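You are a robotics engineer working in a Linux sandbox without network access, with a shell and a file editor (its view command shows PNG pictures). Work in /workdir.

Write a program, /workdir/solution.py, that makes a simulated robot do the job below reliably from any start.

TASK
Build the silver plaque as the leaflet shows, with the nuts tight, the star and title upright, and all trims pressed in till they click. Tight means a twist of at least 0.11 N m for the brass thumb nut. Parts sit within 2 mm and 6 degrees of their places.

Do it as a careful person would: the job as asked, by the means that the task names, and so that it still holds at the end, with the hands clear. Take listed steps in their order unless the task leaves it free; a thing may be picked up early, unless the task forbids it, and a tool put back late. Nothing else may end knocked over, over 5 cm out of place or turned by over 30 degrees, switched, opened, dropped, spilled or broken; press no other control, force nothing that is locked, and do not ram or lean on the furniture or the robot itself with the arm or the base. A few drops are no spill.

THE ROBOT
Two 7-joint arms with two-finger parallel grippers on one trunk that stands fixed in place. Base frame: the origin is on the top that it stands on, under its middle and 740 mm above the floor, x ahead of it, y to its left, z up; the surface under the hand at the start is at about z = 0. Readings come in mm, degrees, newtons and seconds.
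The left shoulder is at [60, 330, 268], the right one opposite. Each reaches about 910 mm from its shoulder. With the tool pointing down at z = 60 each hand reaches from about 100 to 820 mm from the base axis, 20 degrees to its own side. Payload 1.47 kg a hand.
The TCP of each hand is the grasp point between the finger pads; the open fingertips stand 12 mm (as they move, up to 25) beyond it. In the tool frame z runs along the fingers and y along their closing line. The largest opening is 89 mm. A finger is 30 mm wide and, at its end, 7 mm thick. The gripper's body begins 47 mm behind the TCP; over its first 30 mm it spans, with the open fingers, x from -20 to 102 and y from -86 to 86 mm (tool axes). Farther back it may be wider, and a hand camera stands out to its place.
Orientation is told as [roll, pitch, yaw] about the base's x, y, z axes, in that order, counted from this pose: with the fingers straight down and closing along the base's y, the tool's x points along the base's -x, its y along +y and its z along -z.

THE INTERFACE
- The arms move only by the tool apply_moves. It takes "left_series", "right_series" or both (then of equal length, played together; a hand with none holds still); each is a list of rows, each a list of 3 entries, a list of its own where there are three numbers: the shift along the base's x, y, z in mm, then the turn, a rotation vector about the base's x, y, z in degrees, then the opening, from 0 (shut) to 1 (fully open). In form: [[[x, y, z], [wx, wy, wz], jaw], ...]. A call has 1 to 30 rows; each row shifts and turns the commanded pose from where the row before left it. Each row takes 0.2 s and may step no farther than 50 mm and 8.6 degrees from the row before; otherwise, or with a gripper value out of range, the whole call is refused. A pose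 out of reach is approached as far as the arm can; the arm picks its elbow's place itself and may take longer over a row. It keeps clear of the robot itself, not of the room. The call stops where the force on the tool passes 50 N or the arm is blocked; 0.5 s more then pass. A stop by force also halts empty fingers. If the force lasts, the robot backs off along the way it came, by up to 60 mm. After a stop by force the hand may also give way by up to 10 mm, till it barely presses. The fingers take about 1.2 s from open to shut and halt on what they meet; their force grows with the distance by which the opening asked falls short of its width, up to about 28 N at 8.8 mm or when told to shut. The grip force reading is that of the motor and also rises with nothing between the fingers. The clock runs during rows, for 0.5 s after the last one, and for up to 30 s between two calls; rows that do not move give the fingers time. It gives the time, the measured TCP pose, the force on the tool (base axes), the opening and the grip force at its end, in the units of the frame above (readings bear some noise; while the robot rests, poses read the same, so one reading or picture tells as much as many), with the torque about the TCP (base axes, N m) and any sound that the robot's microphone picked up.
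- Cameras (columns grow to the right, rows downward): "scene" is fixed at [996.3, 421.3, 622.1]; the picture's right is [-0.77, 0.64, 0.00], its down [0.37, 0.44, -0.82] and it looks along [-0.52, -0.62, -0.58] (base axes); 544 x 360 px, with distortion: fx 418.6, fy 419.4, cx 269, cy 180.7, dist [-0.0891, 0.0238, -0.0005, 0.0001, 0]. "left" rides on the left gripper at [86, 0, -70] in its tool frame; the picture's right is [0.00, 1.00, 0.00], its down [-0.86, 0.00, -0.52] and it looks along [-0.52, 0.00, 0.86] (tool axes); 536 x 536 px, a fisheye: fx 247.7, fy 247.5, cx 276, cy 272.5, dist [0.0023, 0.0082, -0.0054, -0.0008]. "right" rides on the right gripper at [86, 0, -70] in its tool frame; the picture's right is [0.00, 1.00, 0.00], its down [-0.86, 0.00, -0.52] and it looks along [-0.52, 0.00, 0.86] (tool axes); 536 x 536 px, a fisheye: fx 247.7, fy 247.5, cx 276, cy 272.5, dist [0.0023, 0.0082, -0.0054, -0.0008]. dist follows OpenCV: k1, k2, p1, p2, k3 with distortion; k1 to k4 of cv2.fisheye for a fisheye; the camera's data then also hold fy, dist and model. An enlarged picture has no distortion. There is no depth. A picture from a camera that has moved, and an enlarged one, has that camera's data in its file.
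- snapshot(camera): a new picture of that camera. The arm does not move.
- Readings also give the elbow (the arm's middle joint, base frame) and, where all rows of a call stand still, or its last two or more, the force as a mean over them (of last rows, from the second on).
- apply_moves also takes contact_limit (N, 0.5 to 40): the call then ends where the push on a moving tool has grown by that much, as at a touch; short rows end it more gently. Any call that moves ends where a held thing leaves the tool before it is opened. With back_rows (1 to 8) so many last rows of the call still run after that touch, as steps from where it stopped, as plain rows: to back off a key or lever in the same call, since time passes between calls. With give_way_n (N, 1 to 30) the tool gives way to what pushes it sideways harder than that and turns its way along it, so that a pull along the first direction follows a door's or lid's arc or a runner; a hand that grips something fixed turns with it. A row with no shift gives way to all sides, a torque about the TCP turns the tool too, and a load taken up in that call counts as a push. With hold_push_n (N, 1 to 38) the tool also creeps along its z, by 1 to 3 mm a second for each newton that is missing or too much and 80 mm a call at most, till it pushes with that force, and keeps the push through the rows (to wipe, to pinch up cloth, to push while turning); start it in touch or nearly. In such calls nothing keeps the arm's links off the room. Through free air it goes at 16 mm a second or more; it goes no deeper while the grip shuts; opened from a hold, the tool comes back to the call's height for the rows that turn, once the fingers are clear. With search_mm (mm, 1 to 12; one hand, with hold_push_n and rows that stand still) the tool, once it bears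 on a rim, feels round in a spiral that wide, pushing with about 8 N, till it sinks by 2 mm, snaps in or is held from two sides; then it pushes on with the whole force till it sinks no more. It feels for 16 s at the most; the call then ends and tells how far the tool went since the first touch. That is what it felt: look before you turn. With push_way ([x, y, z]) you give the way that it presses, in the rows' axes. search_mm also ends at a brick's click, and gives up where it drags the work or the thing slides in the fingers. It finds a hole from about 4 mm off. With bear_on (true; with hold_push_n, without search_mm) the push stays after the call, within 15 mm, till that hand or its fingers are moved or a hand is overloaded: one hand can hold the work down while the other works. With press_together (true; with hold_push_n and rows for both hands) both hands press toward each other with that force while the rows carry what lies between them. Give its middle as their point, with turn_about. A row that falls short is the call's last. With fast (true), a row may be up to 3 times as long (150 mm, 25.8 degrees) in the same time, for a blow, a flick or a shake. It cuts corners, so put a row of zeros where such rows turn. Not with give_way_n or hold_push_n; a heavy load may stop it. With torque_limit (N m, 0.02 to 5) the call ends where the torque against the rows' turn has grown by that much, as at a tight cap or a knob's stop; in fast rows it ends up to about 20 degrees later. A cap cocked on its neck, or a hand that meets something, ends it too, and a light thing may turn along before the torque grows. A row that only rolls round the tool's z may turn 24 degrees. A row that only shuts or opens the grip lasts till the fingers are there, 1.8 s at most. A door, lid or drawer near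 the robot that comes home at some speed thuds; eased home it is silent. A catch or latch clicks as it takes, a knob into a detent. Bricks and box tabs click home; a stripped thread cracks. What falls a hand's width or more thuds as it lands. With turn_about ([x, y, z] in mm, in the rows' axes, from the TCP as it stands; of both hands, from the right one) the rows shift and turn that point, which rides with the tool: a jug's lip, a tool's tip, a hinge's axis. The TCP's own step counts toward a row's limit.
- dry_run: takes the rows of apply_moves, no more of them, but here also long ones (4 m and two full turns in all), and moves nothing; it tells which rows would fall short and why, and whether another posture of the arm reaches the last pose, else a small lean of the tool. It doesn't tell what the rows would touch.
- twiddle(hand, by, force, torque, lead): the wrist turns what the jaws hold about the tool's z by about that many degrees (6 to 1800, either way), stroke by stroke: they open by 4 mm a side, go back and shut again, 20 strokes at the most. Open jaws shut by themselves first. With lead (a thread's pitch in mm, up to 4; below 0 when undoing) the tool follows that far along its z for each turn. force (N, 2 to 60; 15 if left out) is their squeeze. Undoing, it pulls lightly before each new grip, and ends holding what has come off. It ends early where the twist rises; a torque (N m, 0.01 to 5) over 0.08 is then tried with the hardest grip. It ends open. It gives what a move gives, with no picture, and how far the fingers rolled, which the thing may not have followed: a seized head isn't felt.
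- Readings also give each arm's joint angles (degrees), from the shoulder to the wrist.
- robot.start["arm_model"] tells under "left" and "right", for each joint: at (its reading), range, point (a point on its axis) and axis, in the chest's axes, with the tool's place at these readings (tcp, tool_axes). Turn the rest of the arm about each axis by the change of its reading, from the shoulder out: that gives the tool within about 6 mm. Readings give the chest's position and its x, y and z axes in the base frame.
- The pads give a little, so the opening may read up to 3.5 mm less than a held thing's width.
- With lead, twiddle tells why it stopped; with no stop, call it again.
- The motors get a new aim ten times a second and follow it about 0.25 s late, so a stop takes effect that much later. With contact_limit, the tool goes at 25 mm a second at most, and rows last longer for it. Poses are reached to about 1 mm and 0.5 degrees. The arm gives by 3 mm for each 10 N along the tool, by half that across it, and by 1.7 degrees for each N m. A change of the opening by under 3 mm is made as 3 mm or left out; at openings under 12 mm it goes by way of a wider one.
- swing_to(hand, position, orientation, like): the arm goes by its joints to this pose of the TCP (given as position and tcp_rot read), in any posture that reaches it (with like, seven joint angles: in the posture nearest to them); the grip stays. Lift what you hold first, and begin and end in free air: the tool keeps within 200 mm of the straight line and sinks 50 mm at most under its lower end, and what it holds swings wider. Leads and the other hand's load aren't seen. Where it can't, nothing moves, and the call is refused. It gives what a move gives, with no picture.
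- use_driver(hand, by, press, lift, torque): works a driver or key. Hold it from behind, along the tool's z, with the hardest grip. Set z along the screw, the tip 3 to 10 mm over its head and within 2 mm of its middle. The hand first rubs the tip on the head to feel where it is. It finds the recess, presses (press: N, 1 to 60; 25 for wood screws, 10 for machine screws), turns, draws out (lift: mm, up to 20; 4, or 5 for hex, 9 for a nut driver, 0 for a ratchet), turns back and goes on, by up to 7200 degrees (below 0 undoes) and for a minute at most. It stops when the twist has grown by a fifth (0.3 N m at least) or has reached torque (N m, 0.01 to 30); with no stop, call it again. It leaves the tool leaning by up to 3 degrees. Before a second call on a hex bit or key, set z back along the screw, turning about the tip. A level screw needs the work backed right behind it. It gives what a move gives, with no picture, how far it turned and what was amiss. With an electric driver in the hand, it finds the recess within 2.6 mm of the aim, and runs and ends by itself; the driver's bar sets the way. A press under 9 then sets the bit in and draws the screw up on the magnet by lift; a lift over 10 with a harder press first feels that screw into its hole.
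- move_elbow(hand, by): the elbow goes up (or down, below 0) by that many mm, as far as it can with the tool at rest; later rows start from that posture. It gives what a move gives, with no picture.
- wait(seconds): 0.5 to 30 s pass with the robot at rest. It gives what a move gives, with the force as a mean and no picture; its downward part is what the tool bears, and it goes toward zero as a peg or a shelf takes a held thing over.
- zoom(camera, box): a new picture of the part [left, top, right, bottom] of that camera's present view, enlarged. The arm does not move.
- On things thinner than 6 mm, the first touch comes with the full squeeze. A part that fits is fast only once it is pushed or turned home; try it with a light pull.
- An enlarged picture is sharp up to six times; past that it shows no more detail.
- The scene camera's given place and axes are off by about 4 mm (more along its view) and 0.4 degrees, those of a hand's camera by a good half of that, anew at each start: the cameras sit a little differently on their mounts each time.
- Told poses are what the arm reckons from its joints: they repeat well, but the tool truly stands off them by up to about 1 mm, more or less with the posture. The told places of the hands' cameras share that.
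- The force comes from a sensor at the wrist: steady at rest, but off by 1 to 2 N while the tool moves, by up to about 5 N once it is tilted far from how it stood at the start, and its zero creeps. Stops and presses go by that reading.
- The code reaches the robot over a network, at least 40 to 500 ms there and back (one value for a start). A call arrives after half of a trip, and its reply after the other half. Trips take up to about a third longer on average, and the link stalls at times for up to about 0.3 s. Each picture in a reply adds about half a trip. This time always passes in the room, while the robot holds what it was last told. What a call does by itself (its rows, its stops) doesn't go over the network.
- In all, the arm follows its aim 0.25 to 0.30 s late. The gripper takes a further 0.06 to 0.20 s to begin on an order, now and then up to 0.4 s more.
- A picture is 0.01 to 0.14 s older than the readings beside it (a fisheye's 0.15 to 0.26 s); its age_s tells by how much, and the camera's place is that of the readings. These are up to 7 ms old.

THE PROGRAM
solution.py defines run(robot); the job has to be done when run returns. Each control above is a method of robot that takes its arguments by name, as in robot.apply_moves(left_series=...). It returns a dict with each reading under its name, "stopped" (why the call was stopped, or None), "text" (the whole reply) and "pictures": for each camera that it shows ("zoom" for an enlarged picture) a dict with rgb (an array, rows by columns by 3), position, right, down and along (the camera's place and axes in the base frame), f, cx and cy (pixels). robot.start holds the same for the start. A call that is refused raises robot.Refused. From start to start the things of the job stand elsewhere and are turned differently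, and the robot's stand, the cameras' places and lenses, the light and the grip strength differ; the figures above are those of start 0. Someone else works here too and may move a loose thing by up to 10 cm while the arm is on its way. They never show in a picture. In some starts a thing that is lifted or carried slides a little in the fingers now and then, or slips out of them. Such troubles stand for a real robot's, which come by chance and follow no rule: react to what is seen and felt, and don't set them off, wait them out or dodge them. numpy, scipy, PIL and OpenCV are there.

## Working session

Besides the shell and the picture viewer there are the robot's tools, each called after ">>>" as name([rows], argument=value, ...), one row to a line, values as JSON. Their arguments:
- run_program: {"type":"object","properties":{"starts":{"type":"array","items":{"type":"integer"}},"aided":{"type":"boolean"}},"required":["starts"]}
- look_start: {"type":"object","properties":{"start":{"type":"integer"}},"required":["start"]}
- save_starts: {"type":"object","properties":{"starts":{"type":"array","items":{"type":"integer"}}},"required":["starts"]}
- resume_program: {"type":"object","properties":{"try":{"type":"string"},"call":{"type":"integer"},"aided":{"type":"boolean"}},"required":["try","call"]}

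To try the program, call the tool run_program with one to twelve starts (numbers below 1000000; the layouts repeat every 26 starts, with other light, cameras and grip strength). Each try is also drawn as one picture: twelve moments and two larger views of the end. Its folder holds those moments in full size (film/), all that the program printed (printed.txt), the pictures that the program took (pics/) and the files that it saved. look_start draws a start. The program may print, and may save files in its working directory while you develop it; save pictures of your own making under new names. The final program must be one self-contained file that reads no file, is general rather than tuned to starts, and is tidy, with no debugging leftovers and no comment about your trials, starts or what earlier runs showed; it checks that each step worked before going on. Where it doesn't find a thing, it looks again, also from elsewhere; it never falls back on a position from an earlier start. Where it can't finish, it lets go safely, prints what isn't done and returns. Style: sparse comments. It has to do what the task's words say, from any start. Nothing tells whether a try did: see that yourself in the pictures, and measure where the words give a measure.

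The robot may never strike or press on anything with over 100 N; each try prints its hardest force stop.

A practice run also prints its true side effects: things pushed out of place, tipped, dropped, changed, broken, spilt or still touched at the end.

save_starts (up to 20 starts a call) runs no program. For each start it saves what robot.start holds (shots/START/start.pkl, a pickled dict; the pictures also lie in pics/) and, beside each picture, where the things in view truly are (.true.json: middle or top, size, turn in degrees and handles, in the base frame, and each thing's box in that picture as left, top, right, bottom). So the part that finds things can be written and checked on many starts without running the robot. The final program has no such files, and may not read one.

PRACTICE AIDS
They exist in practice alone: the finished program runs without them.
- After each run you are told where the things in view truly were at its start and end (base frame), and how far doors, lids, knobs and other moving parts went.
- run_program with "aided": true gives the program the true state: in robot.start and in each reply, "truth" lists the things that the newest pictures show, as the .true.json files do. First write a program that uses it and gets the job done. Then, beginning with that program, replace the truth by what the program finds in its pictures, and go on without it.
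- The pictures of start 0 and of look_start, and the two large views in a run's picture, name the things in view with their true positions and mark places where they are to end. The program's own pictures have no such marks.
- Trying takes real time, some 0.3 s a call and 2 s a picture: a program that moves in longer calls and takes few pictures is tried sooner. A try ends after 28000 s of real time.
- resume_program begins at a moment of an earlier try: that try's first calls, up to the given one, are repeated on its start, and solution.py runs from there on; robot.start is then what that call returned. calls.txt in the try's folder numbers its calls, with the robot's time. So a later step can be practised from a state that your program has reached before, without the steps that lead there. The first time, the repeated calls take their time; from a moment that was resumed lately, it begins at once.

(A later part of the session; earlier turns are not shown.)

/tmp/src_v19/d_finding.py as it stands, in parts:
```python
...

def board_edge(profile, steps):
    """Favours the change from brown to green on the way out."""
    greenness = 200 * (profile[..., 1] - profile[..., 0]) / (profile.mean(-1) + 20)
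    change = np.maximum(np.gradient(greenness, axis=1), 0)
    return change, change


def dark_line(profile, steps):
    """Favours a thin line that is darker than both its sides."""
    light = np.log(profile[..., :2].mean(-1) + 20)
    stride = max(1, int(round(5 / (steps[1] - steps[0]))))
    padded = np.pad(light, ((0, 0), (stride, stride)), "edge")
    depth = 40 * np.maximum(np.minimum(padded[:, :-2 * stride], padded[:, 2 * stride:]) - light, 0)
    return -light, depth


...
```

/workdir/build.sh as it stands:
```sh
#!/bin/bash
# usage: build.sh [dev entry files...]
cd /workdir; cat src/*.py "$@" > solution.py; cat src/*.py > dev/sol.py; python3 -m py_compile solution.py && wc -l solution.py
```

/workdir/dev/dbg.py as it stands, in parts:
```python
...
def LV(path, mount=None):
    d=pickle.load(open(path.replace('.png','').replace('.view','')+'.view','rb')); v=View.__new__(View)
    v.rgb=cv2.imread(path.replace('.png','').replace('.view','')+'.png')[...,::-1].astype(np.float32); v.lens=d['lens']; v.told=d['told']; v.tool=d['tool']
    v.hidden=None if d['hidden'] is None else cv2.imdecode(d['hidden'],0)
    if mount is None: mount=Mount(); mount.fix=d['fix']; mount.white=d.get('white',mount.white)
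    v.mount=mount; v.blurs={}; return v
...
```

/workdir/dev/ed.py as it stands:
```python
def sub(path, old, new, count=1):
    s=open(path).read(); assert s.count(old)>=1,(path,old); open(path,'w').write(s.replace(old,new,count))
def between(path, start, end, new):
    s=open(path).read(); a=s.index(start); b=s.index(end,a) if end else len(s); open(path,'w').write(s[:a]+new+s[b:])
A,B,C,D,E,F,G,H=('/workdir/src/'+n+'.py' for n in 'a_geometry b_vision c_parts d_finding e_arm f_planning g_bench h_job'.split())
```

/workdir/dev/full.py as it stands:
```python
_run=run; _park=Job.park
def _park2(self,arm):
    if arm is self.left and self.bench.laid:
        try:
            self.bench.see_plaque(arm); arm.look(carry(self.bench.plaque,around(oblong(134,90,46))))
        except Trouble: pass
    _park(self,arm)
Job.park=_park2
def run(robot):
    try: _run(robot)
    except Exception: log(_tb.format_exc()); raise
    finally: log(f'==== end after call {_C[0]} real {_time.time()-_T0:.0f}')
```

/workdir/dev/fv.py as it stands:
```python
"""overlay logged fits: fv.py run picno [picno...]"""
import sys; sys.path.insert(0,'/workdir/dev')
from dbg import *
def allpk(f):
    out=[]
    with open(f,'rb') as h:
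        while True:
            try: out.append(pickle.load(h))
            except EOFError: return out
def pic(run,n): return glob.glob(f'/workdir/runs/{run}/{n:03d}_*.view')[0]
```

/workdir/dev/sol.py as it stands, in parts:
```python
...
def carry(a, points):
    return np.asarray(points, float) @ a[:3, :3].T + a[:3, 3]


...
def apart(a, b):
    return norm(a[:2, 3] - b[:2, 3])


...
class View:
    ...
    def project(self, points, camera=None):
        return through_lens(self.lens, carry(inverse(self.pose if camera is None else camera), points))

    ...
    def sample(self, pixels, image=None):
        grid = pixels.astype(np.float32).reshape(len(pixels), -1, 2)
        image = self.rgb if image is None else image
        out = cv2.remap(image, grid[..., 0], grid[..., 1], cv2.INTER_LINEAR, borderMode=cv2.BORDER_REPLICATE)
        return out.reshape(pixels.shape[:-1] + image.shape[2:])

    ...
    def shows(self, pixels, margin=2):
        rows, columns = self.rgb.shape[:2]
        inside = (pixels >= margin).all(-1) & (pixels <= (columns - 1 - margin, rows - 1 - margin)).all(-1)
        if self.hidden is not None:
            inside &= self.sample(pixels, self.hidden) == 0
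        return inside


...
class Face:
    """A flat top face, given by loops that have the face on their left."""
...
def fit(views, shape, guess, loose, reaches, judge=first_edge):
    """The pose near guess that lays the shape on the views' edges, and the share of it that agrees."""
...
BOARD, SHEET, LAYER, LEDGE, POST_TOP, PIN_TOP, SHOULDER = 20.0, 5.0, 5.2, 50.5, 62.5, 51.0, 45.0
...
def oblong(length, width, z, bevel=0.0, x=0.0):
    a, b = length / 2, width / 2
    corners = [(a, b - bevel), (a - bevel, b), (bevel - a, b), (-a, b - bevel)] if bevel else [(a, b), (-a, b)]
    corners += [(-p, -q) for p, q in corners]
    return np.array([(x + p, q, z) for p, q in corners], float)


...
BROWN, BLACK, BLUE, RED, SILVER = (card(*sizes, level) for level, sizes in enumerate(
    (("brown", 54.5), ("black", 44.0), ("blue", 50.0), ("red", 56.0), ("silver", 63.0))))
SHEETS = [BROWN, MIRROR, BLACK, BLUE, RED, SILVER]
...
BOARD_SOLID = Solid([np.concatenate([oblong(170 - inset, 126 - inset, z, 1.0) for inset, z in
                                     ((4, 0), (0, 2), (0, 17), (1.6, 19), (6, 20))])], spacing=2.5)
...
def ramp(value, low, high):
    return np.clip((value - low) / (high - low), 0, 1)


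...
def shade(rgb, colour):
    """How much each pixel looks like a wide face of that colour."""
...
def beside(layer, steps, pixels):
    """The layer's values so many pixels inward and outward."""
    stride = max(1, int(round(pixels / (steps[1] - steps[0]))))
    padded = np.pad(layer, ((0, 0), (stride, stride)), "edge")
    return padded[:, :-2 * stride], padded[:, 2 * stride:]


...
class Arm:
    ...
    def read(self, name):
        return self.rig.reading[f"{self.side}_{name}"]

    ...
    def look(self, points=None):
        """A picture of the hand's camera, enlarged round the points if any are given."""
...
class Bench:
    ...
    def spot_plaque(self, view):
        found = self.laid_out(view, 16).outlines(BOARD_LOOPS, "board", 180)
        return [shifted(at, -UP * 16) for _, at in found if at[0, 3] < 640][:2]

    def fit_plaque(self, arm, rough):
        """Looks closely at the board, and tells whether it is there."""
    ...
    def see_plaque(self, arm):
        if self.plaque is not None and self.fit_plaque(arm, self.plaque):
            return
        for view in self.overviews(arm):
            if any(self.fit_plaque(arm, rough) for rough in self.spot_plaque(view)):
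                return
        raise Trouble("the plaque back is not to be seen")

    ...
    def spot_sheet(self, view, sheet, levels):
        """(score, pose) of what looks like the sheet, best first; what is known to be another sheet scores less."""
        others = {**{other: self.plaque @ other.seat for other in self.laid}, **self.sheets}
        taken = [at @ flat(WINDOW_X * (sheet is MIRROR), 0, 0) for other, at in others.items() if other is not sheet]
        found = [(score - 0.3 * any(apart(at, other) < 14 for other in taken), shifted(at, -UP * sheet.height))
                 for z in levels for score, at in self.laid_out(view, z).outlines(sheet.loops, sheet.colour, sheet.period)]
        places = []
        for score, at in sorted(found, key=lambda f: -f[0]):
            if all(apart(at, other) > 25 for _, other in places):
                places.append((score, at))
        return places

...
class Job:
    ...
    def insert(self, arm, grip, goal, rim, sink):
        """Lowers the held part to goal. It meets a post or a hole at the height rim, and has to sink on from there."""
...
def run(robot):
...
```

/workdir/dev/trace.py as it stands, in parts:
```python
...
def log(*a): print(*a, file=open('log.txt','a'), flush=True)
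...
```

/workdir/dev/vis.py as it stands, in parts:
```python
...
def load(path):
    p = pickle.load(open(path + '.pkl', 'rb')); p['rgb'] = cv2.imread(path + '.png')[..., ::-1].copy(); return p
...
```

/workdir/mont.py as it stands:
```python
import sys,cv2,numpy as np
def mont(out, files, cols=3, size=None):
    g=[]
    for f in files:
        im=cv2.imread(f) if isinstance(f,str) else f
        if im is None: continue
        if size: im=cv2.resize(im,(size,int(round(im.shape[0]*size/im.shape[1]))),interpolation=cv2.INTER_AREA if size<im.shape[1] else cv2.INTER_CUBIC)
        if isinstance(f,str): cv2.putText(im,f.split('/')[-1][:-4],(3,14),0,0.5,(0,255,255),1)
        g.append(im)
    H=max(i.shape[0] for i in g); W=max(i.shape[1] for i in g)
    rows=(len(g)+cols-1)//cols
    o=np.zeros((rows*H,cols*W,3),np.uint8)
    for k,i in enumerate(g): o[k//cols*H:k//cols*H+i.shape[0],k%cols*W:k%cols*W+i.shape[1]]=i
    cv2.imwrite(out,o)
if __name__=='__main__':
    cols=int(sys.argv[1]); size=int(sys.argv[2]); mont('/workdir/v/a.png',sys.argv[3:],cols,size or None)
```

```bash
cd /workdir && grep -A3 -B1 "def " dev/dbg.py | head -60; python3 mont.py 4 400 runs/022_start1/009_*.png runs/022_start1/010_*.png runs/022_start1/011_*.png runs/022_start1/012_*.png; for r in 3 7 11 19 22 0 17; do echo == $r; grep -E "fit_plaque<see_plaque<ready" runs/022_start$r/log.txt | grep "fit fit" | sed -e 's/  */ /g' | cut -c1-150|head -6; done
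```

```text
np.set_printoptions(precision=2, suppress=True, linewidth=160)
def V(path, mount): return View(load(path), mount)
def overlay(view, items, k=1, crop=None):
    im = cv2.resize(view.rgb[..., 2::-1].astype(np.uint8), None, fx=k, fy=k, interpolation=cv2.INTER_CUBIC)
    allp=[]
    for (shape, at), col in zip(items, [(0,255,255),(255,0,255),(0,0,255),(255,255,0)]*9):
--
    return im
def p6(a): return np.r_[a[:3,3], turn_of(a[:3,:3])]
def show(ims, cols=3, size=500): mont('/workdir/v/a.png', ims, cols, size)
def rect(hx,hy,c=0,cx=0,cy=0,z=0):
    p=[(hx,hy-c),(hx-c,hy),(-hx+c,hy),(-hx,hy-c),(-hx,-hy+c),(-hx+c,-hy),(hx-c,-hy),(hx,-hy+c)] if c else [(hx,hy),(-hx,hy),(-hx,-hy),(hx,-hy)]
    return np.array([(x+cx,y+cy,z) for x,y in p],float)
def rectify(view, at, x0,x1,y0,y1,z=0,res=0.1,grid=5):
    X,Y=np.meshgrid(np.arange(x0,x1,res),np.arange(y1,y0,-res))
    im=cv2.remap(view.rgb,*view.project(carry(at,np.stack([X,Y,X*0+z],-1))).astype(np.float32).transpose(2,0,1),cv2.INTER_CUBIC)
    im=np.clip(im,0,255).astype(np.uint8)[...,::-1].copy()
--
    return im
def LV(path, mount=None):
    d=pickle.load(open(path.replace('.png','').replace('.view','')+'.view','rb')); v=View.__new__(View)
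    v.rgb=cv2.imread(path.replace('.png','').replace('.view','')+'.png')[...,::-1].astype(np.float32); v.lens=d['lens']; v.told=d['told']; v.tool=d['tool']
    v.hidden=None if d['hidden'] is None else cv2.imdecode(d['hidden'],0)
--
    v.mount=mount; v.blurs={}; return v
def rundir(i): return f'/workdir/runs/005_start{i}' if i<2 else f'/workdir/runs/006_start{i}' if i<14 else f'/workdir/runs/007_start{i}'

import sol
BYNAME={k.name:k for k in sol.KINDS}
def captures(run):
    found,white=pickle.load(open(run+'/found.pkl','rb'))
    for n,(k,s,a) in enumerate(found):
        vs=[LV(f) for f in sorted(glob.glob(f'{run}/*_p{n:02d}_*.view'))]
== 3
 fit fit_plaque<see_plaque<ready [ 537.47 -408.99 -0.03] tilt 0 yaw -0.0 d [-2.53 1.25 -0.03 0. 0. -0.03] q 0.85
 fit fit_plaque<see_plaque<ready [ 537.43 -408.96 0.07] tilt 0 yaw -0.0 d [-2.57 1.28 0.07 0. 0. -0.04] q 0.85
 fit fit_plaque<see_plaque<ready [ 537.47 -408.99 -0.03] tilt 0 yaw -0.0 d [0. 0. 0. 0. 0. 0.] q 0.00
 fit fit_plaque<see_plaque<ready [ 537.47 -408.99 -0.03] tilt 0 yaw 180.0 d [0. 0. 0. 0. 0. 0.] q 0.00
== 7
 fit fit_plaque<see_plaque<ready [ 537.44 -408.46 0.22] tilt 0 yaw -0.2 d [-2.56 -0.22 0.22 0. 0. -0.17] q 0.83
 fit fit_plaque<see_plaque<ready [ 537.43 -408.45 0.24] tilt 0 yaw -0.2 d [-2.57 -0.21 0.24 0. 0. -0.17] q 0.83
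 fit fit_plaque<see_plaque<ready [ 537.44 -408.46 0.22] tilt 0 yaw -0.2 d [0. 0. 0. 0. 0. 0.] q 0.00
 fit fit_plaque<see_plaque<ready [ 537.44 -408.46 0.22] tilt 0 yaw 179.8 d [0. 0. 0. 0. 0. 0.] q 0.00
== 11
 fit fit_plaque<see_plaque<ready [ 538.27 -306.98 0.16] tilt 0 yaw -0.9 d [-3.73 3.16 0.16 0. 0. -0.91] q 0.83
 fit fit_plaque<see_plaque<ready [ 538.16 -306.89 0.41] tilt 0 yaw -0.9 d [-3.84 3.24 0.41 0. 0. -0.91] q 0.83
 fit fit_plaque<see_plaque<ready [ 538.27 -306.98 0.16] tilt 0 yaw -0.9 d [0. 0. 0. 0. 0. 0.] q 0.00
 fit fit_plaque<see_plaque<ready [ 538.27 -306.98 0.16] tilt 0 yaw 179.1 d [0. 0. 0. 0. 0. 0.] q 0.00
== 19
 fit fit_plaque<see_plaque<ready [ 537.03 -308.64 0.28] tilt 0 yaw -0.1 d [-2.97 3.09 0.28 0. 0. -0.07] q 0.85
 fit fit_plaque<see_plaque<ready [ 537.01 -308.63 0.33] tilt 0 yaw -0.1 d [-2.99 3.1 0.33 0. 0. -0.07] q 0.85
 fit fit_plaque<see_plaque<ready [ 537.03 -308.64 0.28] tilt 0 yaw -0.1 d [0. 0. 0. 0. 0. 0.] q 0.00
 fit fit_plaque<see_plaque<ready [ 537.03 -308.64 0.28] tilt 0 yaw 179.9 d [0. 0. 0. 0. 0. 0.] q 0.00
== 22
 fit fit_plaque<see_plaque<ready [ 538.45 -407.94 -0.02] tilt 0 yaw -0.2 d [-3.55 1.29 -0.02 0. 0. -0.22] q 0.84
 fit fit_plaque<see_plaque<ready [ 538.35 -407.86 0.21] tilt 0 yaw -0.2 d [-3.65 1.37 0.21 0. 0. -0.22] q 0.84
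 fit fit_plaque<see_plaque<ready [ 538.45 -407.94 -0.02] tilt 0 yaw -0.2 d [0. 0. 0. 0. 0. 0.] q 0.00
 fit fit_plaque<see_plaque<ready [ 538.45 -407.94 -0.02] tilt 0 yaw 179.8 d [0. 0. 0. 0. 0. 0.] q 0.00
== 0
 fit fit_plaque<see_plaque<ready [ 438.89 -148.91 0.29] tilt 0 yaw -1.7 d [ 0.89 5.22 0.29 0. 0. -1.72] q 0.95
 fit fit_plaque<see_plaque<ready [ 438.89 -148.91 0.3 ] tilt 0 yaw -1.7 d [ 0.89 5.22 0.3 0. 0. -1.72] q 0.95
 fit fit_plaque<see_plaque<ready [ 438.93 -148.76 0.3 ] tilt 0 yaw -1.7 d [0.04 0.14 0. 0. 0. 0. ] q 0.24
 fit fit_plaque<see_plaque<ready [ 439.08 -148.52 0.3 ] tilt 0 yaw 178.3 d [0.19 0.38 0. 0. 0. 0. ] q 0.47
== 17
 fit fit_plaque<see_plaque<ready [474.55 -32.88 -0.16] tilt 0 yaw 4.3 d [ 2.55 -1.61 -0.16 0. 0. 1.33] q 0.88
 fit fit_plaque<see_plaque<ready [474.55 -32.88 -0.16] tilt 0 yaw 4.3 d [ 2.55 -1.61 -0.16 0. 0. 1.33] q 0.88
 fit fit_plaque<see_plaque<ready [475.03 -32.89 -0.16] tilt 0 yaw 4.3 d [ 0.48 -0.01 0. 0. 0. 0. ] q 0.65
 fit fit_plaque<see_plaque<ready [474.79 -33.07 -0.16] tilt 0 yaw -175.7 d [ 0.23 -0.19 0. 0. 0. 0. ] q 0.13
```

View /workdir/v/a.png

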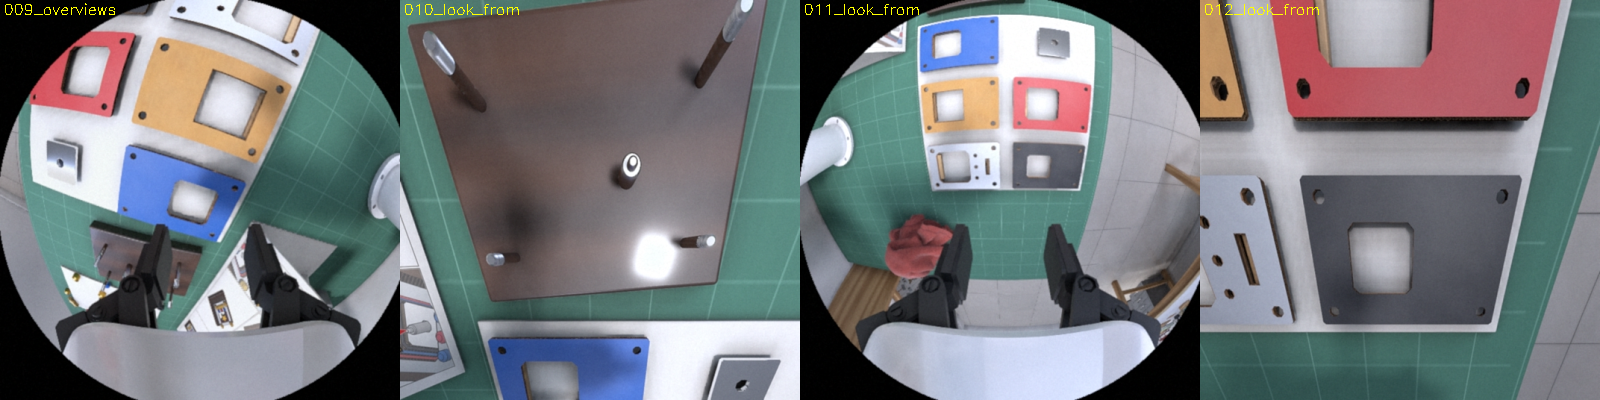

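```bash
cd /workdir && grep -nE "TROUBLE|put_back|TAKE|LOCSHEET|release|check_held" runs/022_start7/log.txt | grep -v pic | sed -e 's/  */ /g' -e 's/, /,/g' | cut -c1-200 | sed -n 3,40p; cat runs/022_start7/printed.txt | head -20
```

```text
58: LOCSHEET brown card [ 490.63 -483.26 12.75] tilt 17 yaw 179.7 q 0.88 from [ 490. -490.13 14. ] tilt 0 yaw -180.0
66: TAKE brown card [ 528.15 -489.88 33.76] yaw 90 held [-0. 37.62 21.86] open 66.75 score 11.0
81: fit check_held<bring<drop_in [-0.61 37.06 21.69] tilt 180 yaw -42.1 d [-0.89 -0.57 -0.12 -0.18 -0.08 0.23] q 0.97
82: fit check_held<bring<drop_in [-0.61 37.05 21.69] tilt 180 yaw -42.0 d [-0.89 -0.58 -0.12 -0.19 -0.08 0.23] q 0.97
86:!!!! TROUBLE the plaque is not where it was ['lay','drop_in','bring','sight']
88:#54 113s r go<travel<put_back 27 [526.9,-488.7,58.5] [-0.1,-17.0,89.9] F [-0.2,0.0,-0.4] Tz -0.01 gap 59.2 27.0 j7 26.7 E [280,-253,454] 
89:#55 118s r feel<put_back<let_go 18 [527.1,-488.2,34.0] [-0.1,-17.0,90.0] F [0.0,0.0,0.1] Tz 0.0 gap 59.2 27.5 j7 25.3 E [288,-255,444] ['stopped in row 18 (right hand): the force on t'] 
90:#56 119s r grip<release<put_back 1 [527.1,-488.2,34.0] [-0.1,-17.0,89.9] F [0.0,0.0,-0.2] Tz 0.0 gap 65.3 0.0 j7 25.3 E [288,-255,444] 
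91:#57 121s r feel<rise<release 4 [527.1,-488.7,47.9] [-0.1,-17.0,90.0] F [0.0,0.5,-0.2] Tz -0.02 gap 65.3 0.1 j7 26.3 E [283,-255,451] 
92:#58 122s r grip<release<let_go 1 [527.2,-488.6,47.8] [-0.1,-17.0,90.0] F [-0.2,0.3,-0.3] Tz -0.03 gap 70.4 0.1 j7 26.3 E [283,-255,451] 
93:#59 124s r feel<rise<release 4 [526.9,-488.8,62.0] [-0.1,-17.0,90.0] F [0.5,0.0,-0.4] Tz 0.02 gap 70.4 0.2 j7 27.2 E [277,-256,457] 
105: LOCSHEET brown card [ 489.56 -482.08 13.74] tilt 18 yaw 179.9 q 0.77 from [ 490. -482.77 14. ] tilt 0 yaw -180.0
113: TAKE brown card [ 527.04 -488.77 34.82] yaw 90 held [-0. 37.62 21.86] open 66.75 score 10.5
128: fit check_held<bring<drop_in [-0.37 37.06 22.1 ] tilt 179 yaw -167.8 d [-0.43 -0.57 0.28 -0.52 0.42 -0. ] q 0.98
129: fit check_held<bring<drop_in [-0.38 37.05 22.11] tilt 179 yaw -166.1 d [-0.44 -0.57 0.29 -0.53 0.41 -0.01] q 0.98
133:!!!! TROUBLE the plaque is not where it was ['lay','drop_in','bring','sight']
135:#83 181s r go<travel<put_back 27 [526.5,-487.6,60.7] [-0.4,-17.4,90.1] F [-0.2,-0.1,-0.6] Tz -0.01 gap 59.2 26.8 j7 31.7 E [259,-292,486] 
136:#84 186s r feel<put_back<let_go 18 [526.6,-488.1,34.7] [-0.4,-17.5,90.1] F [-0.2,0.2,0.5] Tz -0.01 gap 59.2 27.5 j7 29.6 E [271,-293,475] ['stopped in row 18 (right hand): the force on t'] 
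137:#85 188s r grip<release<put_back 1 [527.0,-487.3,34.6] [-0.4,-17.5,90.1] F [0.3,0.0,-0.3] Tz 0.0 gap 65.3 0.0 j7 29.7 E [271,-293,475] 
138:#86 189s r feel<rise<release 4 [526.5,-487.9,48.8] [-0.4,-17.5,90.1] F [-0.1,-0.1,-0.2] Tz -0.01 gap 65.3 0.0 j7 30.8 E [264,-293,482] 
139:#87 190s r grip<release<let_go 1 [526.6,-487.7,48.7] [-0.4,-17.5,90.1] F [-0.2,-0.3,-0.3] Tz -0.01 gap 70.4 0.2 j7 30.9 E [264,-293,481] 
140:#88 192s r feel<rise<release 4 [526.4,-488.0,62.7] [-0.4,-17.5,90.1] F [-0.3,0.1,-0.5] Tz -0.01 gap 70.4 0.0 j7 32.0 E [257,-294,488] 
151: LOCSHEET brown card [ 489.23 -482.29 13.57] tilt 17 yaw -179.7 q 0.73 from [ 490. -481.87 14. ] tilt 0 yaw -180.0
159: TAKE brown card [ 526.76 -488.63 34.66] yaw 90 held [-0. 37.62 21.86] open 66.75 score 10.2
176: fit check_held<bring<drop_in [-1.62 37. 22.4 ] tilt 180 yaw 174.5 d [-0.96 -0.62 0.4 -0.12 0.13 0.12] q 0.97
177: fit check_held<bring<drop_in [-1.63 37. 22.42] tilt 180 yaw -175.1 d [-0.97 -0.62 0.42 -0.14 0.13 0.11] q 0.97
181:!!!! TROUBLE the plaque is not where it was ['lay','drop_in','bring','sight']
183:#113 252s r go<travel<put_back 26 [526.5,-488.2,59.4] [-0.3,-17.4,90.5] F [0.2,-0.1,0.0] Tz 0.01 gap 59.2 27.8 j7 35.9 E [246,-321,500] 
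184:#114 256s r feel<put_back<let_go 18 [526.7,-488.9,34.8] [-0.1,-17.4,90.4] F [-0.1,0.3,0.6] Tz -0.02 gap 59.2 26.8 j7 33.9 E [259,-322,489] ['stopped in row 18 (right hand): the force on t'] 
185:#115 258s r grip<release<put_back 1 [526.9,-488.0,34.7] [-0.1,-17.4,90.4] F [0.3,0.0,0.0] Tz 0.02 gap 65.3 0.0 j7 34.0 E [259,-322,490] 
186:#116 259s r feel<rise<release 4 [526.7,-488.4,48.4] [-0.1,-17.4,90.5] F [0.0,0.3,-0.4] Tz -0.01 gap 65.3 0.1 j7 35.2 E [252,-322,496] 
187:#117 261s r grip<release<let_go 1 [526.8,-488.6,48.4] [-0.1,-17.4,90.5] F [0.2,0.4,-0.6] Tz 0.0 gap 70.4 0.0 j7 35.2 E [252,-322,496] 
188:#118 262s r feel<rise<release 4 [526.5,-488.7,62.5] [-0.1,-17.4,90.4] F [0.1,-0.2,-0.3] Tz 0.01 gap 70.4 0.0 j7 36.4 E [245,-322,501] 
200: LOCSHEET brown card [ 489.43 -481.07 13.6 ] tilt 17 yaw -179.6 q 0.75 from [ 490. -479.87 14. ] tilt 0 yaw -180.0
208: TAKE brown card [ 527.02 -487.84 36.13] yaw 90 held [-0. 37.62 23.46] open 63.75 score 7.3
214:!!!! TROUBLE the fingers missed the brown card ['lay','drop_in','_take2','take']
215:#135 302s r grip<release<let_go 1 [527.5,-488.2,37.0] [-0.5,-17.5,90.2] F [-0.9,-1.3,1.9] Tz -0.05 gap 56.3 0.0 j7 34.5 E [256,-325,492] 
216:#136 304s r feel<rise<release 4 [526.8,-487.5,50.0] [-0.4,-17.6,90.3] F [0.1,-0.1,-0.4] Tz 0.0 gap 56.3 0.1 j7 35.7 E [249,-325,498] 
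brown card: dropped on purpose
brown card: the plaque is not where it was
brown card: the plaque is not where it was
brown card: the plaque is not where it was
brown card: the fingers missed the brown card
brown card: the fingers missed the brown card
brown card: the brown card lies where it cannot be gripped
FAILED brown card
```

```bash
cd /workdir && sed -n 196,260p runs/022_start7/log.txt | grep -v "pic" | sed -e 's/  */ /g' -e 's/, /,/g' | cut -c1-170 | grep -v "look_from" | head -34; ls runs/022_start7/*.png | sed -n 36,52p
```

```text
 LOCSHEET brown card [ 489.43 -481.07 13.6 ] tilt 17 yaw -179.6 q 0.75 from [ 490. -479.87 14. ] tilt 0 yaw -180.0
 fit is_sheet<fit_sheet<see_sheet [ 489.68 -481.6 13.6 ] tilt 17 yaw -179.6 d [ 0.25 -0.53 0. 0. 0. 0. ] q 0.93
 fit fit_plaque<see_plaque<see2 [ 537.23 -408.17 0.37] tilt 0 yaw -0.2 d [-0.17 0.07 0.37 0. 0. -0.02] q 0.75
 fit fit_plaque<see_plaque<see2 [ 537.22 -408.16 0.4 ] tilt 0 yaw -0.2 d [-0.19 0.08 0.4 0. 0. -0.02] q 0.75
 fit fit_plaque<see_plaque<see2 [ 537.23 -408.17 0.37] tilt 0 yaw -0.2 d [0. 0. 0. 0. 0. 0.] q 0.00
 fit fit_plaque<see_plaque<see2 [ 537.23 -408.17 0.37] tilt 0 yaw 179.8 d [0. 0. 0. 0. 0. 0.] q 0.00
 TAKE brown card [ 527.02 -487.84 36.13] yaw 90 held [-0. 37.62 23.46] open 63.75 score 7.3
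#130 295s r go<travel<take 25 [525.4,-498.6,69.8] [-0.2,-17.3,90.6] F [-0.1,-0.1,0.0] Tz -0.01 gap 63.4 0.0 j7 36.4 E [243,-327,503] 
#131 296s r go<take<drop_in 3 [526.0,-490.6,46.4] [-0.2,-17.2,90.6] F [0.1,-0.2,-0.3] Tz 0.0 gap 63.4 0.0 j7 35.1 E [252,-325,496] 
#132 298s r settle<take<drop_in 3 [527.0,-490.6,45.7] [-0.2,-17.2,90.3] F [0.1,0.1,-0.6] Tz 0.0 gap 63.4 0.1 j7 35.3 E [252,-325,495] 
#133 300s r feel<take<drop_in 5 [527.0,-487.5,36.6] [-0.2,-17.2,90.3] F [-0.1,0.6,0.0] Tz -0.01 gap 63.4 0.0 j7 34.8 E [256,-324,492] 
#134 301s r grip<take<drop_in 1 [527.6,-488.6,38.0] [-0.3,-17.1,90.2] F [-0.2,-0.8,2.4] Tz -0.03 gap 51.5 0.6 j7 34.8 E [256,-324,492] 
!!!! TROUBLE the fingers missed the brown card ['lay','drop_in','_take2','take']
#135 302s r grip<release<let_go 1 [527.5,-488.2,37.0] [-0.5,-17.5,90.2] F [-0.9,-1.3,1.9] Tz -0.05 gap 56.3 0.0 j7 34.5 E [256,-325,492] 
#136 304s r feel<rise<release 4 [526.8,-487.5,50.0] [-0.4,-17.6,90.3] F [0.1,-0.1,-0.4] Tz 0.0 gap 56.3 0.1 j7 35.7 E [249,-325,498] 
#137 306s r go<travel<let_go 7 [527.5,-487.5,111.8] [0.0,-0.1,90.0] F [0.0,0.1,-0.1] Tz -0.01 gap 56.3 0.1 j7 55.5 E [197,-297,530] 
 fit resting<fit_sheet<see_sheet [ 494.21 -477.62 7.13] tilt 0 yaw -179.7 d [ 4.78 3.45 -6.87 0. 0. -0.12] q 0.49
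 fit resting<fit_sheet<see_sheet [ 494.22 -477.62 7.13] tilt 0 yaw -179.7 d [ 4.79 3.45 -6.87 0. 0. -0.12] q 0.49
 LOCSHEET brown card [ 493.99 -479.47 14.13] tilt 18 yaw -179.7 q 0.74 from [ 489.43 -481.07 13.6 ] tilt 17 yaw -179.6
 fit is_sheet<fit_sheet<see_sheet [ 494.22 -479.55 14.13] tilt 18 yaw -179.7 d [ 0.23 -0.08 0. 0. 0. 0. ] q 0.87
 fit fit_plaque<see_plaque<see2 [ 537.4 -408.12 0.47] tilt 0 yaw -0.2 d [0.16 0.05 0.47 0. 0. 0. ] q 0.74
 fit fit_plaque<see_plaque<see2 [ 537.39 -408.11 0.49] tilt 0 yaw -0.2 d [0.16 0.06 0.49 0. 0. 0. ] q 0.74
 fit fit_plaque<see_plaque<see2 [ 537.4 -408.12 0.47] tilt 0 yaw -0.2 d [0. 0. 0. 0. 0. 0.] q 0.00
 fit fit_plaque<see_plaque<see2 [ 537.4 -408.12 0.47] tilt 0 yaw 179.8 d [0. 0. 0. 0. 0. 0.] q 0.00
 TAKE brown card [ 531.5 -486.39 36.74] yaw 90 held [-0. 37.62 23.46] open 63.75 score 9.0
#146 330s r go<travel<take 26 [529.6,-496.9,69.7] [-0.5,-17.7,90.4] F [-0.1,0.0,0.0] Tz -0.01 gap 63.7 0.1 j7 36.8 E [243,-330,503] 
#147 331s r go<take<drop_in 3 [530.2,-489.2,45.3] [-0.5,-17.7,90.4] F [-0.1,0.2,0.0] Tz -0.01 gap 63.7 0.1 j7 35.5 E [253,-329,495] 
#148 333s r settle<take<drop_in 3 [530.8,-489.3,45.8] [-0.5,-17.5,90.6] F [-0.4,0.1,-0.3] Tz -0.03 gap 63.7 0.0 j7 35.6 E [253,-328,495] 
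#149 334s r settle<take<drop_in 3 [531.1,-489.1,45.9] [-0.5,-17.5,90.3] F [-0.1,-0.3,-0.5] Tz 0.0 gap 63.7 0.0 j7 35.9 E [253,-328,495] 
#150 336s r feel<take<drop_in 5 [532.0,-485.8,36.5] [-0.5,-17.6,90.3] F [-0.1,0.0,-0.1] Tz -0.01 gap 63.7 0.2 j7 35.4 E [256,-328,492] 
#151 337s r grip<take<drop_in 1 [532.1,-486.6,38.0] [-0.7,-17.5,90.3] F [-0.5,-0.3,2.5] Tz -0.02 gap 51.8 0.9 j7 35.4 E [256,-328,492] 
!!!! TROUBLE the fingers missed the brown card ['lay','drop_in','_take2','take']
#152 339s r grip<release<let_go 1 [532.3,-486.6,37.5] [-0.2,-17.5,90.1] F [0.2,0.5,1.2] Tz 0.02 gap 57.0 0.1 j7 35.7 E [257,-328,491] 
#153 340s r feel<rise<release 4 [531.7,-485.8,50.8] [-0.2,-17.5,90.1] F [0.1,0.3,-0.6] Tz -0.01 gap 57.0 0.0 j7 37.0 E [250,-327,497] 
runs/022_start7/036_sight.png
runs/022_start7/037_overviews.png
runs/022_start7/038_look_from.png
runs/022_start7/039_look_from.png
runs/022_start7/040_look_from.png
runs/022_start7/041_look_from.png
runs/022_start7/042_look_from.png
runs/022_start7/043_look_from.png
runs/022_start7/044_look_from.png
runs/022_start7/045_look_from.png
runs/022_start7/046_look_from.png
runs/022_start7/047_look_from.png
runs/022_start7/048_look_from.png
runs/022_start7/049_look_from.png
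runs/022_start7/050_look_from.png
runs/022_start7/film.png
```

```bash
cd /workdir && grep -l "setting down" runs/022_*/printed.txt; for r in $(grep -l "setting down" runs/022_*/printed.txt | head -1); do d=$(dirname $r); grep -nE "TROUBLE|put_back|TAKE|LOCSHEET|check_held|grip<take" $d/log.txt | grep -v pic | sed -e 's/  */ /g' -e 's/, /,/g' | cut -c1-180 | tail -16; done; echo; grep -nE "TROUBLE|DROP|LOCSHEET|is_sheet" runs/022_start17/log.txt | sed -e 's/  */ /g' | cut -c1-170 | tail -22
```

```text
runs/022_start1/printed.txt
runs/022_start22/printed.txt
253:#154 291s r grip<take<drop_in 1 [537.3,-362.3,45.1] [0.1,0.2,-136.8] F [-0.7,0.1,0.4] Tz 0.0 gap 18.5 19.7 j7 -60.6 E [206,-286,524] 
263: fit check_held<bring<drop_in [-20. 35.63 25.34] tilt 180 yaw 134.4 d [-0.87 -0.5 -0.12 -0.06 -0.13 -0.05] q 0.99
264: fit check_held<bring<drop_in [-20.01 35.63 25.33] tilt 180 yaw 134.1 d [-0.87 -0.5 -0.12 -0.06 -0.14 -0.05] q 0.99
268:!!!! TROUBLE the plaque is not where it was ['lay','drop_in','bring','sight']
270:#162 304s r go<travel<put_back 9 [536.9,-363.2,70.4] [0.3,0.3,-136.8] F [-0.7,0.1,-0.1] Tz 0.01 gap 18.5 19.8 j7 -58.5 E [190,-291,533] 
271:#163 309s r feel<put_back<let_go 18 [537.5,-362.5,45.0] [0.3,0.3,-136.8] F [-0.5,0.1,0.5] Tz 0.01 gap 18.5 19.6 j7 -61.7 E [206,-281,523] ['stopped in row 18 (right hand): the 
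272:#164 310s r grip<release<put_back 1 [537.5,-362.5,44.9] [0.3,0.3,-136.8] F [-0.5,0.0,0.3] Tz 0.01 gap 24.4 0.0 j7 -61.7 E [206,-281,523] 
286: LOCSHEET brown card [ 548.16 -401.94 19.67] tilt 0 yaw 43.1 q 0.82 from [ 548. -402.76 14. ] tilt 0 yaw 45.0
294: TAKE brown card [ 537.16 -362.71 45.7 ] yaw -137 held [-19. 36.12 25.9 ] open 25.75 score 8.8
298:#181 342s r grip<take<drop_in 1 [536.8,-362.6,45.4] [0.2,0.3,-136.9] F [-0.7,0.1,0.3] Tz 0.03 gap 18.5 19.5 j7 -60.3 E [205,-287,524] 
308: fit check_held<bring<drop_in [-19.76 35.61 25.71] tilt 180 yaw -163.5 d [-0.95 -0.51 0.11 0.04 -0.26 -0.03] q 0.99
309: fit check_held<bring<drop_in [-19.77 35.61 25.72] tilt 180 yaw -171.0 d [-0.96 -0.51 0.12 0.02 -0.27 -0.03] q 0.99
313:!!!! TROUBLE the plaque is not where it was ['lay','drop_in','bring','sight']
315:#189 356s r go<travel<put_back 9 [537.3,-362.7,70.6] [0.1,0.4,-136.8] F [-0.9,-0.1,0.1] Tz 0.02 gap 18.5 19.1 j7 -58.5 E [190,-292,533] 
316:#190 360s r feel<put_back<let_go 18 [537.7,-362.6,45.5] [0.2,0.3,-136.9] F [-0.8,0.1,1.0] Tz 0.01 gap 18.5 19.7 j7 -60.5 E [206,-287,524] ['stopped in row 18 (right hand): the 
317:#191 362s r grip<release<put_back 1 [536.7,-362.0,45.4] [0.1,0.3,-136.9] F [-0.6,-0.2,0.3] Tz 0.01 gap 24.4 0.1 j7 -60.4 E [205,-287,524] 

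734: LOCSHEET silver card [ 389.07 -226.63 40.37] tilt 33 yaw 90.2 q 0.24 from [ 386. -232.48 57. ] tilt 0 yaw 90.0
745: LOCSHEET silver card [687.07 -61.11 30.81] tilt 48 yaw -89.5 q 0.23 from [688. -59.78 35. ] tilt 0 yaw -90.0
754: LOCSHEET silver card [695.07 48.2 52.71] tilt 56 yaw -91.5 q 0.28 from [688. 50.22 35. ] tilt 0 yaw -90.0
765: LOCSHEET silver card [684.61 50.33 57.74] tilt 40 yaw 90.5 q 0.27 from [688. 56.83 57. ] tilt 0 yaw 90.0
774: LOCSHEET silver card [534.52 119.27 12.62] tilt 17 yaw -179.7 q 0.32 from [532. 122.83 14. ] tilt 0 yaw -180.0
785: LOCSHEET silver card [ 561.14 -431.49 -5.06] tilt 5 yaw 1.0 q 0.31 from [ 558. -424.98 0. ] tilt 0 yaw 0.0
794: LOCSHEET silver card [ 379.5 -430.75 -1.74] tilt 2 yaw -0.1 q 0.33 from [ 378. -430.98 0. ] tilt 0 yaw 0.0
795:!!!! TROUBLE the silver card is not to be seen ['lay', 'drop_in', 'see_sheet']
805: LOCSHEET silver card [ 392.94 -275.23 45.37] tilt 41 yaw 90.2 q 0.25 from [ 394. -275.65 57. ] tilt 0 yaw 90.0
814: LOCSHEET silver card [ 380.13 -430.14 1.06] tilt 0 yaw 0.2 q 0.38 from [ 380. -429.65 0. ] tilt 0 yaw 0.0
825: LOCSHEET silver card [ 682.47 -242.58 37.97] tilt 6 yaw 88.8 q 0.21 from [ 688. -241.98 35. ] tilt 0 yaw 90.0
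834: LOCSHEET silver card [ 689.06 -369.29 22.05] tilt 47 yaw -89.7 q 0.25 from [ 688. -365.98 35. ] tilt 0 yaw -90.0
845: LOCSHEET silver card [688.27 -61.48 33.56] tilt 49 yaw -89.5 q 0.23 from [688. -60.38 35. ] tilt 0 yaw -90.0
854: LOCSHEET silver card [ 682.93 -185.31 36.61] tilt 6 yaw -88.1 q 0.18 from [ 688. -186.38 35. ] tilt 0 yaw -90.0
860:!!!! TROUBLE the right hand did not get to [679. -33. 167.] ['lay', 'drop_in', 'see_sheet', '<genexpr>', 'fit_sheet', 'resting', 'look_from', 'travel', 'go']
870: LOCSHEET silver card [298.3 -63.25 51.78] tilt 37 yaw -89.5 q 0.27 from [290. -58.58 35. ] tilt 0 yaw -90.0
879: LOCSHEET silver card [ 293.95 -140.16 46.58] tilt 20 yaw -94.0 q 0.24 from [ 290. -140.58 35. ] tilt 0 yaw -90.0
890: LOCSHEET silver card [ 688.43 -241.01 20. ] tilt 45 yaw -89.8 q 0.25 from [ 688. -243.78 35. ] tilt 0 yaw -90.0
899: LOCSHEET silver card [ 688.72 -370.98 21.55] tilt 47 yaw -89.7 q 0.24 from [ 688. -367.78 35. ] tilt 0 yaw -90.0
910: LOCSHEET silver card [688.2 -61.92 33.48] tilt 49 yaw -89.6 q 0.24 from [688. -60.68 35. ] tilt 0 yaw -90.0
919: LOCSHEET silver card [ 682.55 -184.5 37.68] tilt 6 yaw -88.8 q 0.19 from [ 688. -184.68 35. ] tilt 0 yaw -90.0
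925:!!!! TROUBLE the right hand did not get to [679. -32. 167.] ['lay', 'drop_in', 'see_sheet', '<genexpr>', 'fit_sheet', 'resting', 'look_from', 'travel', 'go']
```

```bash
cd /workdir && grep -nE "DROP silver" runs/022_start17/log.txt; awk '/DROP silver/{f=1} f' runs/022_start17/log.txt | grep -E "pic|LOCSHEET" | sed -e 's/  */ /g' | cut -c1-120 | head -14;  python3 - <<'E'
import subprocess,re
L=open('/workdir/runs/022_start17/log.txt').read().split('DROP silver')[1]
p=re.findall(r'pic (\S+)',L)
import sys; sys.path.insert(0,'/workdir/dev')
from dbg import *
import glob
w=[q for q in p if cv2.imread(f'/workdir/runs/022_start17/{q}.png') is not None and pickle.load(open(f'/workdir/runs/022_start17/{q}.view','rb'))['lens']['model']=='fisheye'][:3]
print(w)
subprocess.run(['python3','mont.py','3','536']+[f'runs/022_start17/{q}.png' for q in w],cwd='/workdir')
E
```

```text
394:   DROP silver card u 1.52 [455.4 -74.2 130.7]
 pic 069_overviews
 pic 070_look_from
 pic 071_look_from
 pic 072_look_from
 LOCSHEET silver card [296.87 -59.56 66.4 ] tilt 29 yaw -89.8 q 0.28 from [294. -54.65 57. ] tilt 0 yaw -90.0
 pic 073_look_from
 pic 074_look_from
 pic 075_look_from
 LOCSHEET silver card [286.89 22.21 73.15] tilt 12 yaw 90.1 q 0.29 from [290. 23.35 57. ] tilt 0 yaw 90.0
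 pic 076_look_from
 pic 077_look_from
 pic 078_look_from
 pic 079_look_from
 LOCSHEET silver card [ 683.2 -241.94 38.28] tilt 5 yaw 88.9 q 0.23 from [ 688. -240.48 35. ] tilt 0 yaw 90.0
['069_overviews', '076_look_from', '083_look_from']
```

View /workdir/v/a.png

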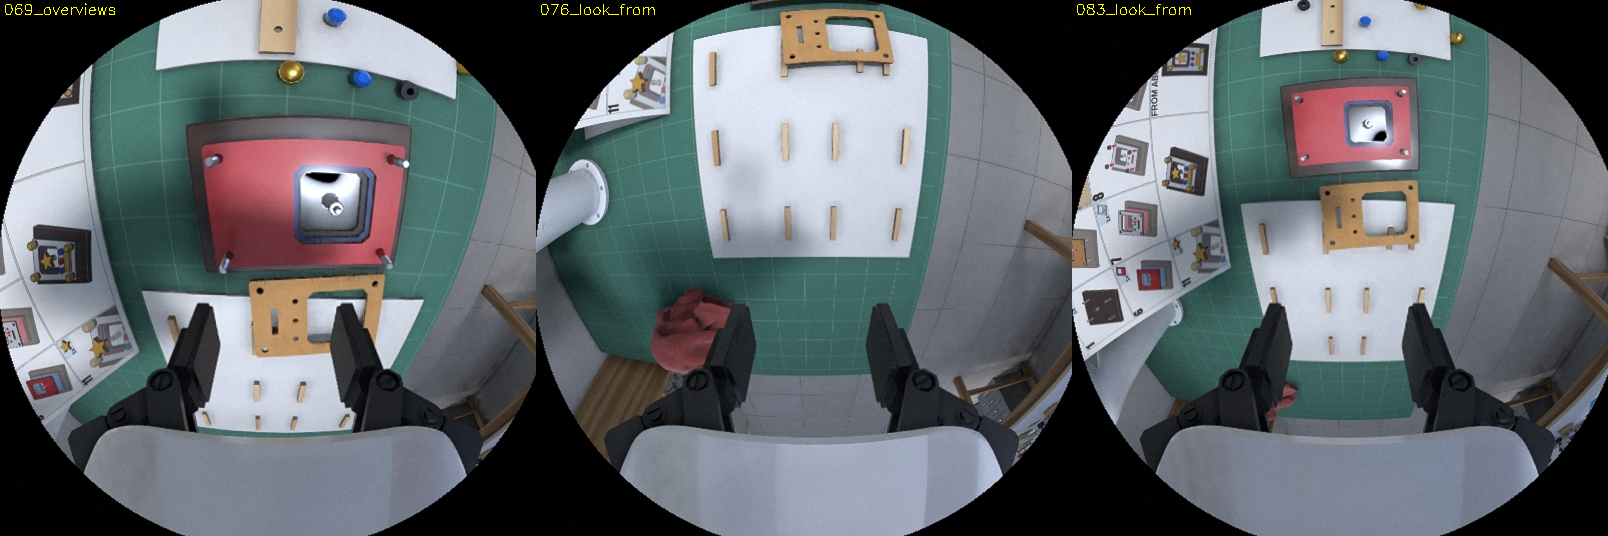

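```bash
cd /workdir && ./build.sh >/dev/null; cat > /tmp/t1.py <<'E'
import sys; sys.path.insert(0,'/workdir/dev')
from fv import *
rim=Face([oblong(160,116,BOARD)],4).points
for run in sorted(glob.glob('/workdir/runs/019_*')+glob.glob('/workdir/runs/022_*')):
    r=run.split('/')[-1]; seen=set(); good=[]; bad=[]
    for n,w,g,at,q in allpk(run+'/fits.pkl'):
        if not w.startswith('fit_plaque') or n in seen or q<0.45: continue
        seen.add(n)
        if len(seen)%3!=1: continue
        v=LV(pic(r,n)); px=v.project(carry(at,rim)); ok=v.shows(px)
        t=v.sample(px,shade(v.rgb/v.mount.white,'board'))[ok].mean()
        (bad if at[1,3]<-280 else good).append(t)
    print(r,np.round(np.sort(good)[:4],2),np.round(np.sort(bad)[::-1][:3],2))
E
python3 /tmp/t1.py
```

```text
019_start26 [1. 1.] []
019_start27 [0.38 0.45 0.48 0.99] []
019_start28 [0.79 0.79 0.79 0.79] []
019_start29 [0.81 0.81 0.82 0.83] []
019_start32 [0.66 1.  ] []
019_start34 [0.83 0.83 0.84 0.84] []
019_start36 [1. 1.] []
019_start38 [1. 1.] []
022_start0 [0.82 0.92 1.   1.  ] []
022_start1 [] [0.33 0.31 0.17]
022_start11 [] [0.27 0.24 0.23]
022_start17 [0.78 0.94 0.97 0.99] []
022_start19 [] [0.11 0.11 0.09]
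022_start22 [] [0.21 0.13 0.12]
022_start3 [] [0.16 0.11 0.11]
022_start7 [] [0.43 0.28 0.18]
```

```bash
cd /workdir && cat > /tmp/t1.py <<'E'
import sys; sys.path.insert(0,'/workdir/dev')
from fv import *
def be(profile, steps):
    light = profile.mean(-1) + 20
    greenness = 200 * (profile[..., 1] - profile[..., 0]) / light
    change = np.maximum(np.gradient(greenness, axis=1), 0)
    return change, np.minimum(change * ramp(beside(greenness, steps, 4)[1], 0, 25),1e9) * ramp(np.divide(*beside(light, steps, 4)), 1.3, 1.1)
for run in sorted(glob.glob('/workdir/runs/019_*')+glob.glob('/workdir/runs/022_*')):
    r=run.split('/')[-1]; seen=set(); good=[]; bad=[]
    for n,w,g,at,q in allpk(run+'/fits.pkl'):
        if not w.startswith('fit_plaque') or n in seen or q<0.45: continue
        seen.add(n)
        if len(seen)%3!=1: continue
        v=LV(pic(r,n))
        q0=fit([v],BOARD_SOLID,at,(9,9,1,0,0,5),(1,1),board_edge)[1]
        q1=fit([v],BOARD_SOLID,at,(9,9,1,0,0,5),(2,1,1),be)[1]
        (bad if at[1,3]<-280 else good).append((q1,q0))
    print(r,np.round(sorted(good)[:3],2).tolist(),np.round(sorted(bad)[::-1][:2],2).tolist())
E
python3 /tmp/t1.py
```

```text
019_start26 [[0.92, 0.92], [0.93, 0.93]] []
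019_start27 [[0.25, 0.28], [0.28, 0.28], [0.28, 0.28]] []
019_start28 [[0.77, 0.89], [0.82, 0.9], [0.83, 0.84]] []
019_start29 [[0.79, 0.86], [0.8, 0.82], [0.81, 0.81]] []
019_start32 [[0.6, 0.72], [0.94, 0.94]] []
019_start34 [[0.8, 0.89], [0.81, 0.82], [0.81, 0.82]] []
019_start36 [[0.82, 0.93], [0.92, 0.93]] []
019_start38 [[0.76, 0.85], [0.95, 0.95]] []
022_start0 [[0.72, 0.72], [0.8, 0.88], [0.81, 0.93]] []
022_start1 [] [[0.01, 0.48], [0.0, 0.5]]
022_start11 [] [[0.0, 0.31], [0.0, 0.31]]
022_start17 [[0.63, 0.71], [0.76, 0.8], [0.83, 0.88]] []
022_start19 [] [[0.01, 0.33], [0.0, 0.33]]
022_start22 [] [[0.0, 0.49], [0.0, 0.5]]
022_start3 [] [[0.01, 0.5], [0.01, 0.5]]
022_start7 [] [[0.13, 0.36], [0.0, 0.39]]
```

```bash
cd /workdir && python3 - <<'E'
import sys; sys.path.insert(0,'dev')
from ed import *
between(D,'def board_edge','def dark_line','''def board_edge(profile, steps):
    """Favours the change from dark brown to green on the way out."""
    light = profile.mean(-1) + 20
    greenness = 200 * (profile[..., 1] - profile[..., 0]) / light
    change = np.maximum(np.gradient(greenness, axis=1), 0)
    dark = ramp(np.divide(*beside(light, steps, 4)), 1.45, 1.2)
    return change, change * dark * ramp(beside(greenness, steps, 4)[1], 0, 25)


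''')
sub(C,'("black", 44.0)','("black", 43.3)')
sub(G,'''            if any(self.fit_plaque(arm, rough) for rough in self.spot_plaque(view)):
                return
''','''            for rough in self.spot_plaque(view):
                if self.fit_plaque(arm, rough) or any(self.fit_plaque(arm, at) for at in self.spot_plaque(arm.look())[:1]):
                    return
''')
sub(G,'''            if all(apart(at, other) > 25 for _, other in places):''','''            if 325 < at[0, 3] < 655 and all(apart(at, other) > 25 for _, other in places):''')
E
grep -n "def between" -A6 dev/ed.py; sed -n '/^def board_edge/,/^def dark_line/p' src/d_finding.py; ./build.sh && python3 dev/mock.py 9 2>&1 | tail -3
```

```text
3:def between(path, start, end, new):
4-    s=open(path).read(); a=s.index(start); b=s.index(end,a) if end else len(s); open(path,'w').write(s[:a]+new+s[b:])
5-A,B,C,D,E,F,G,H=('/workdir/src/'+n+'.py' for n in 'a_geometry b_vision c_parts d_finding e_arm f_planning g_bench h_job'.split())
def board_edge(profile, steps):
    """Favours the change from dark brown to green on the way out."""
    light = profile.mean(-1) + 20
    greenness = 200 * (profile[..., 1] - profile[..., 0]) / light
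    change = np.maximum(np.gradient(greenness, axis=1), 0)
    dark = ramp(np.divide(*beside(light, steps, 4)), 1.45, 1.2)
    return change, change * dark * ramp(beside(greenness, steps, 4)[1], 0, 25)


def dark_line(profile, steps):
1865 solution.py
  take blue gem tilt 0 [482. 223.  37.] yaw 141 held [10.   0.  26.5] spare 9 score 10.5   place yaw 138 room 2.8
  take star tilt 0 [393. 286.  33.] yaw 146 held [ 0.   2.1 26.8] spare 9 score 12.4   place yaw 57 room 4.1
layout 9 robot s 908 calls 426 cpu 85
```

```bash
cd /workdir && ./build.sh dev/trace.py dev/full.py && rm -rf /tmp/src_v23 && cp -r src /tmp/src_v23
```

```text
1958 solution.py
```

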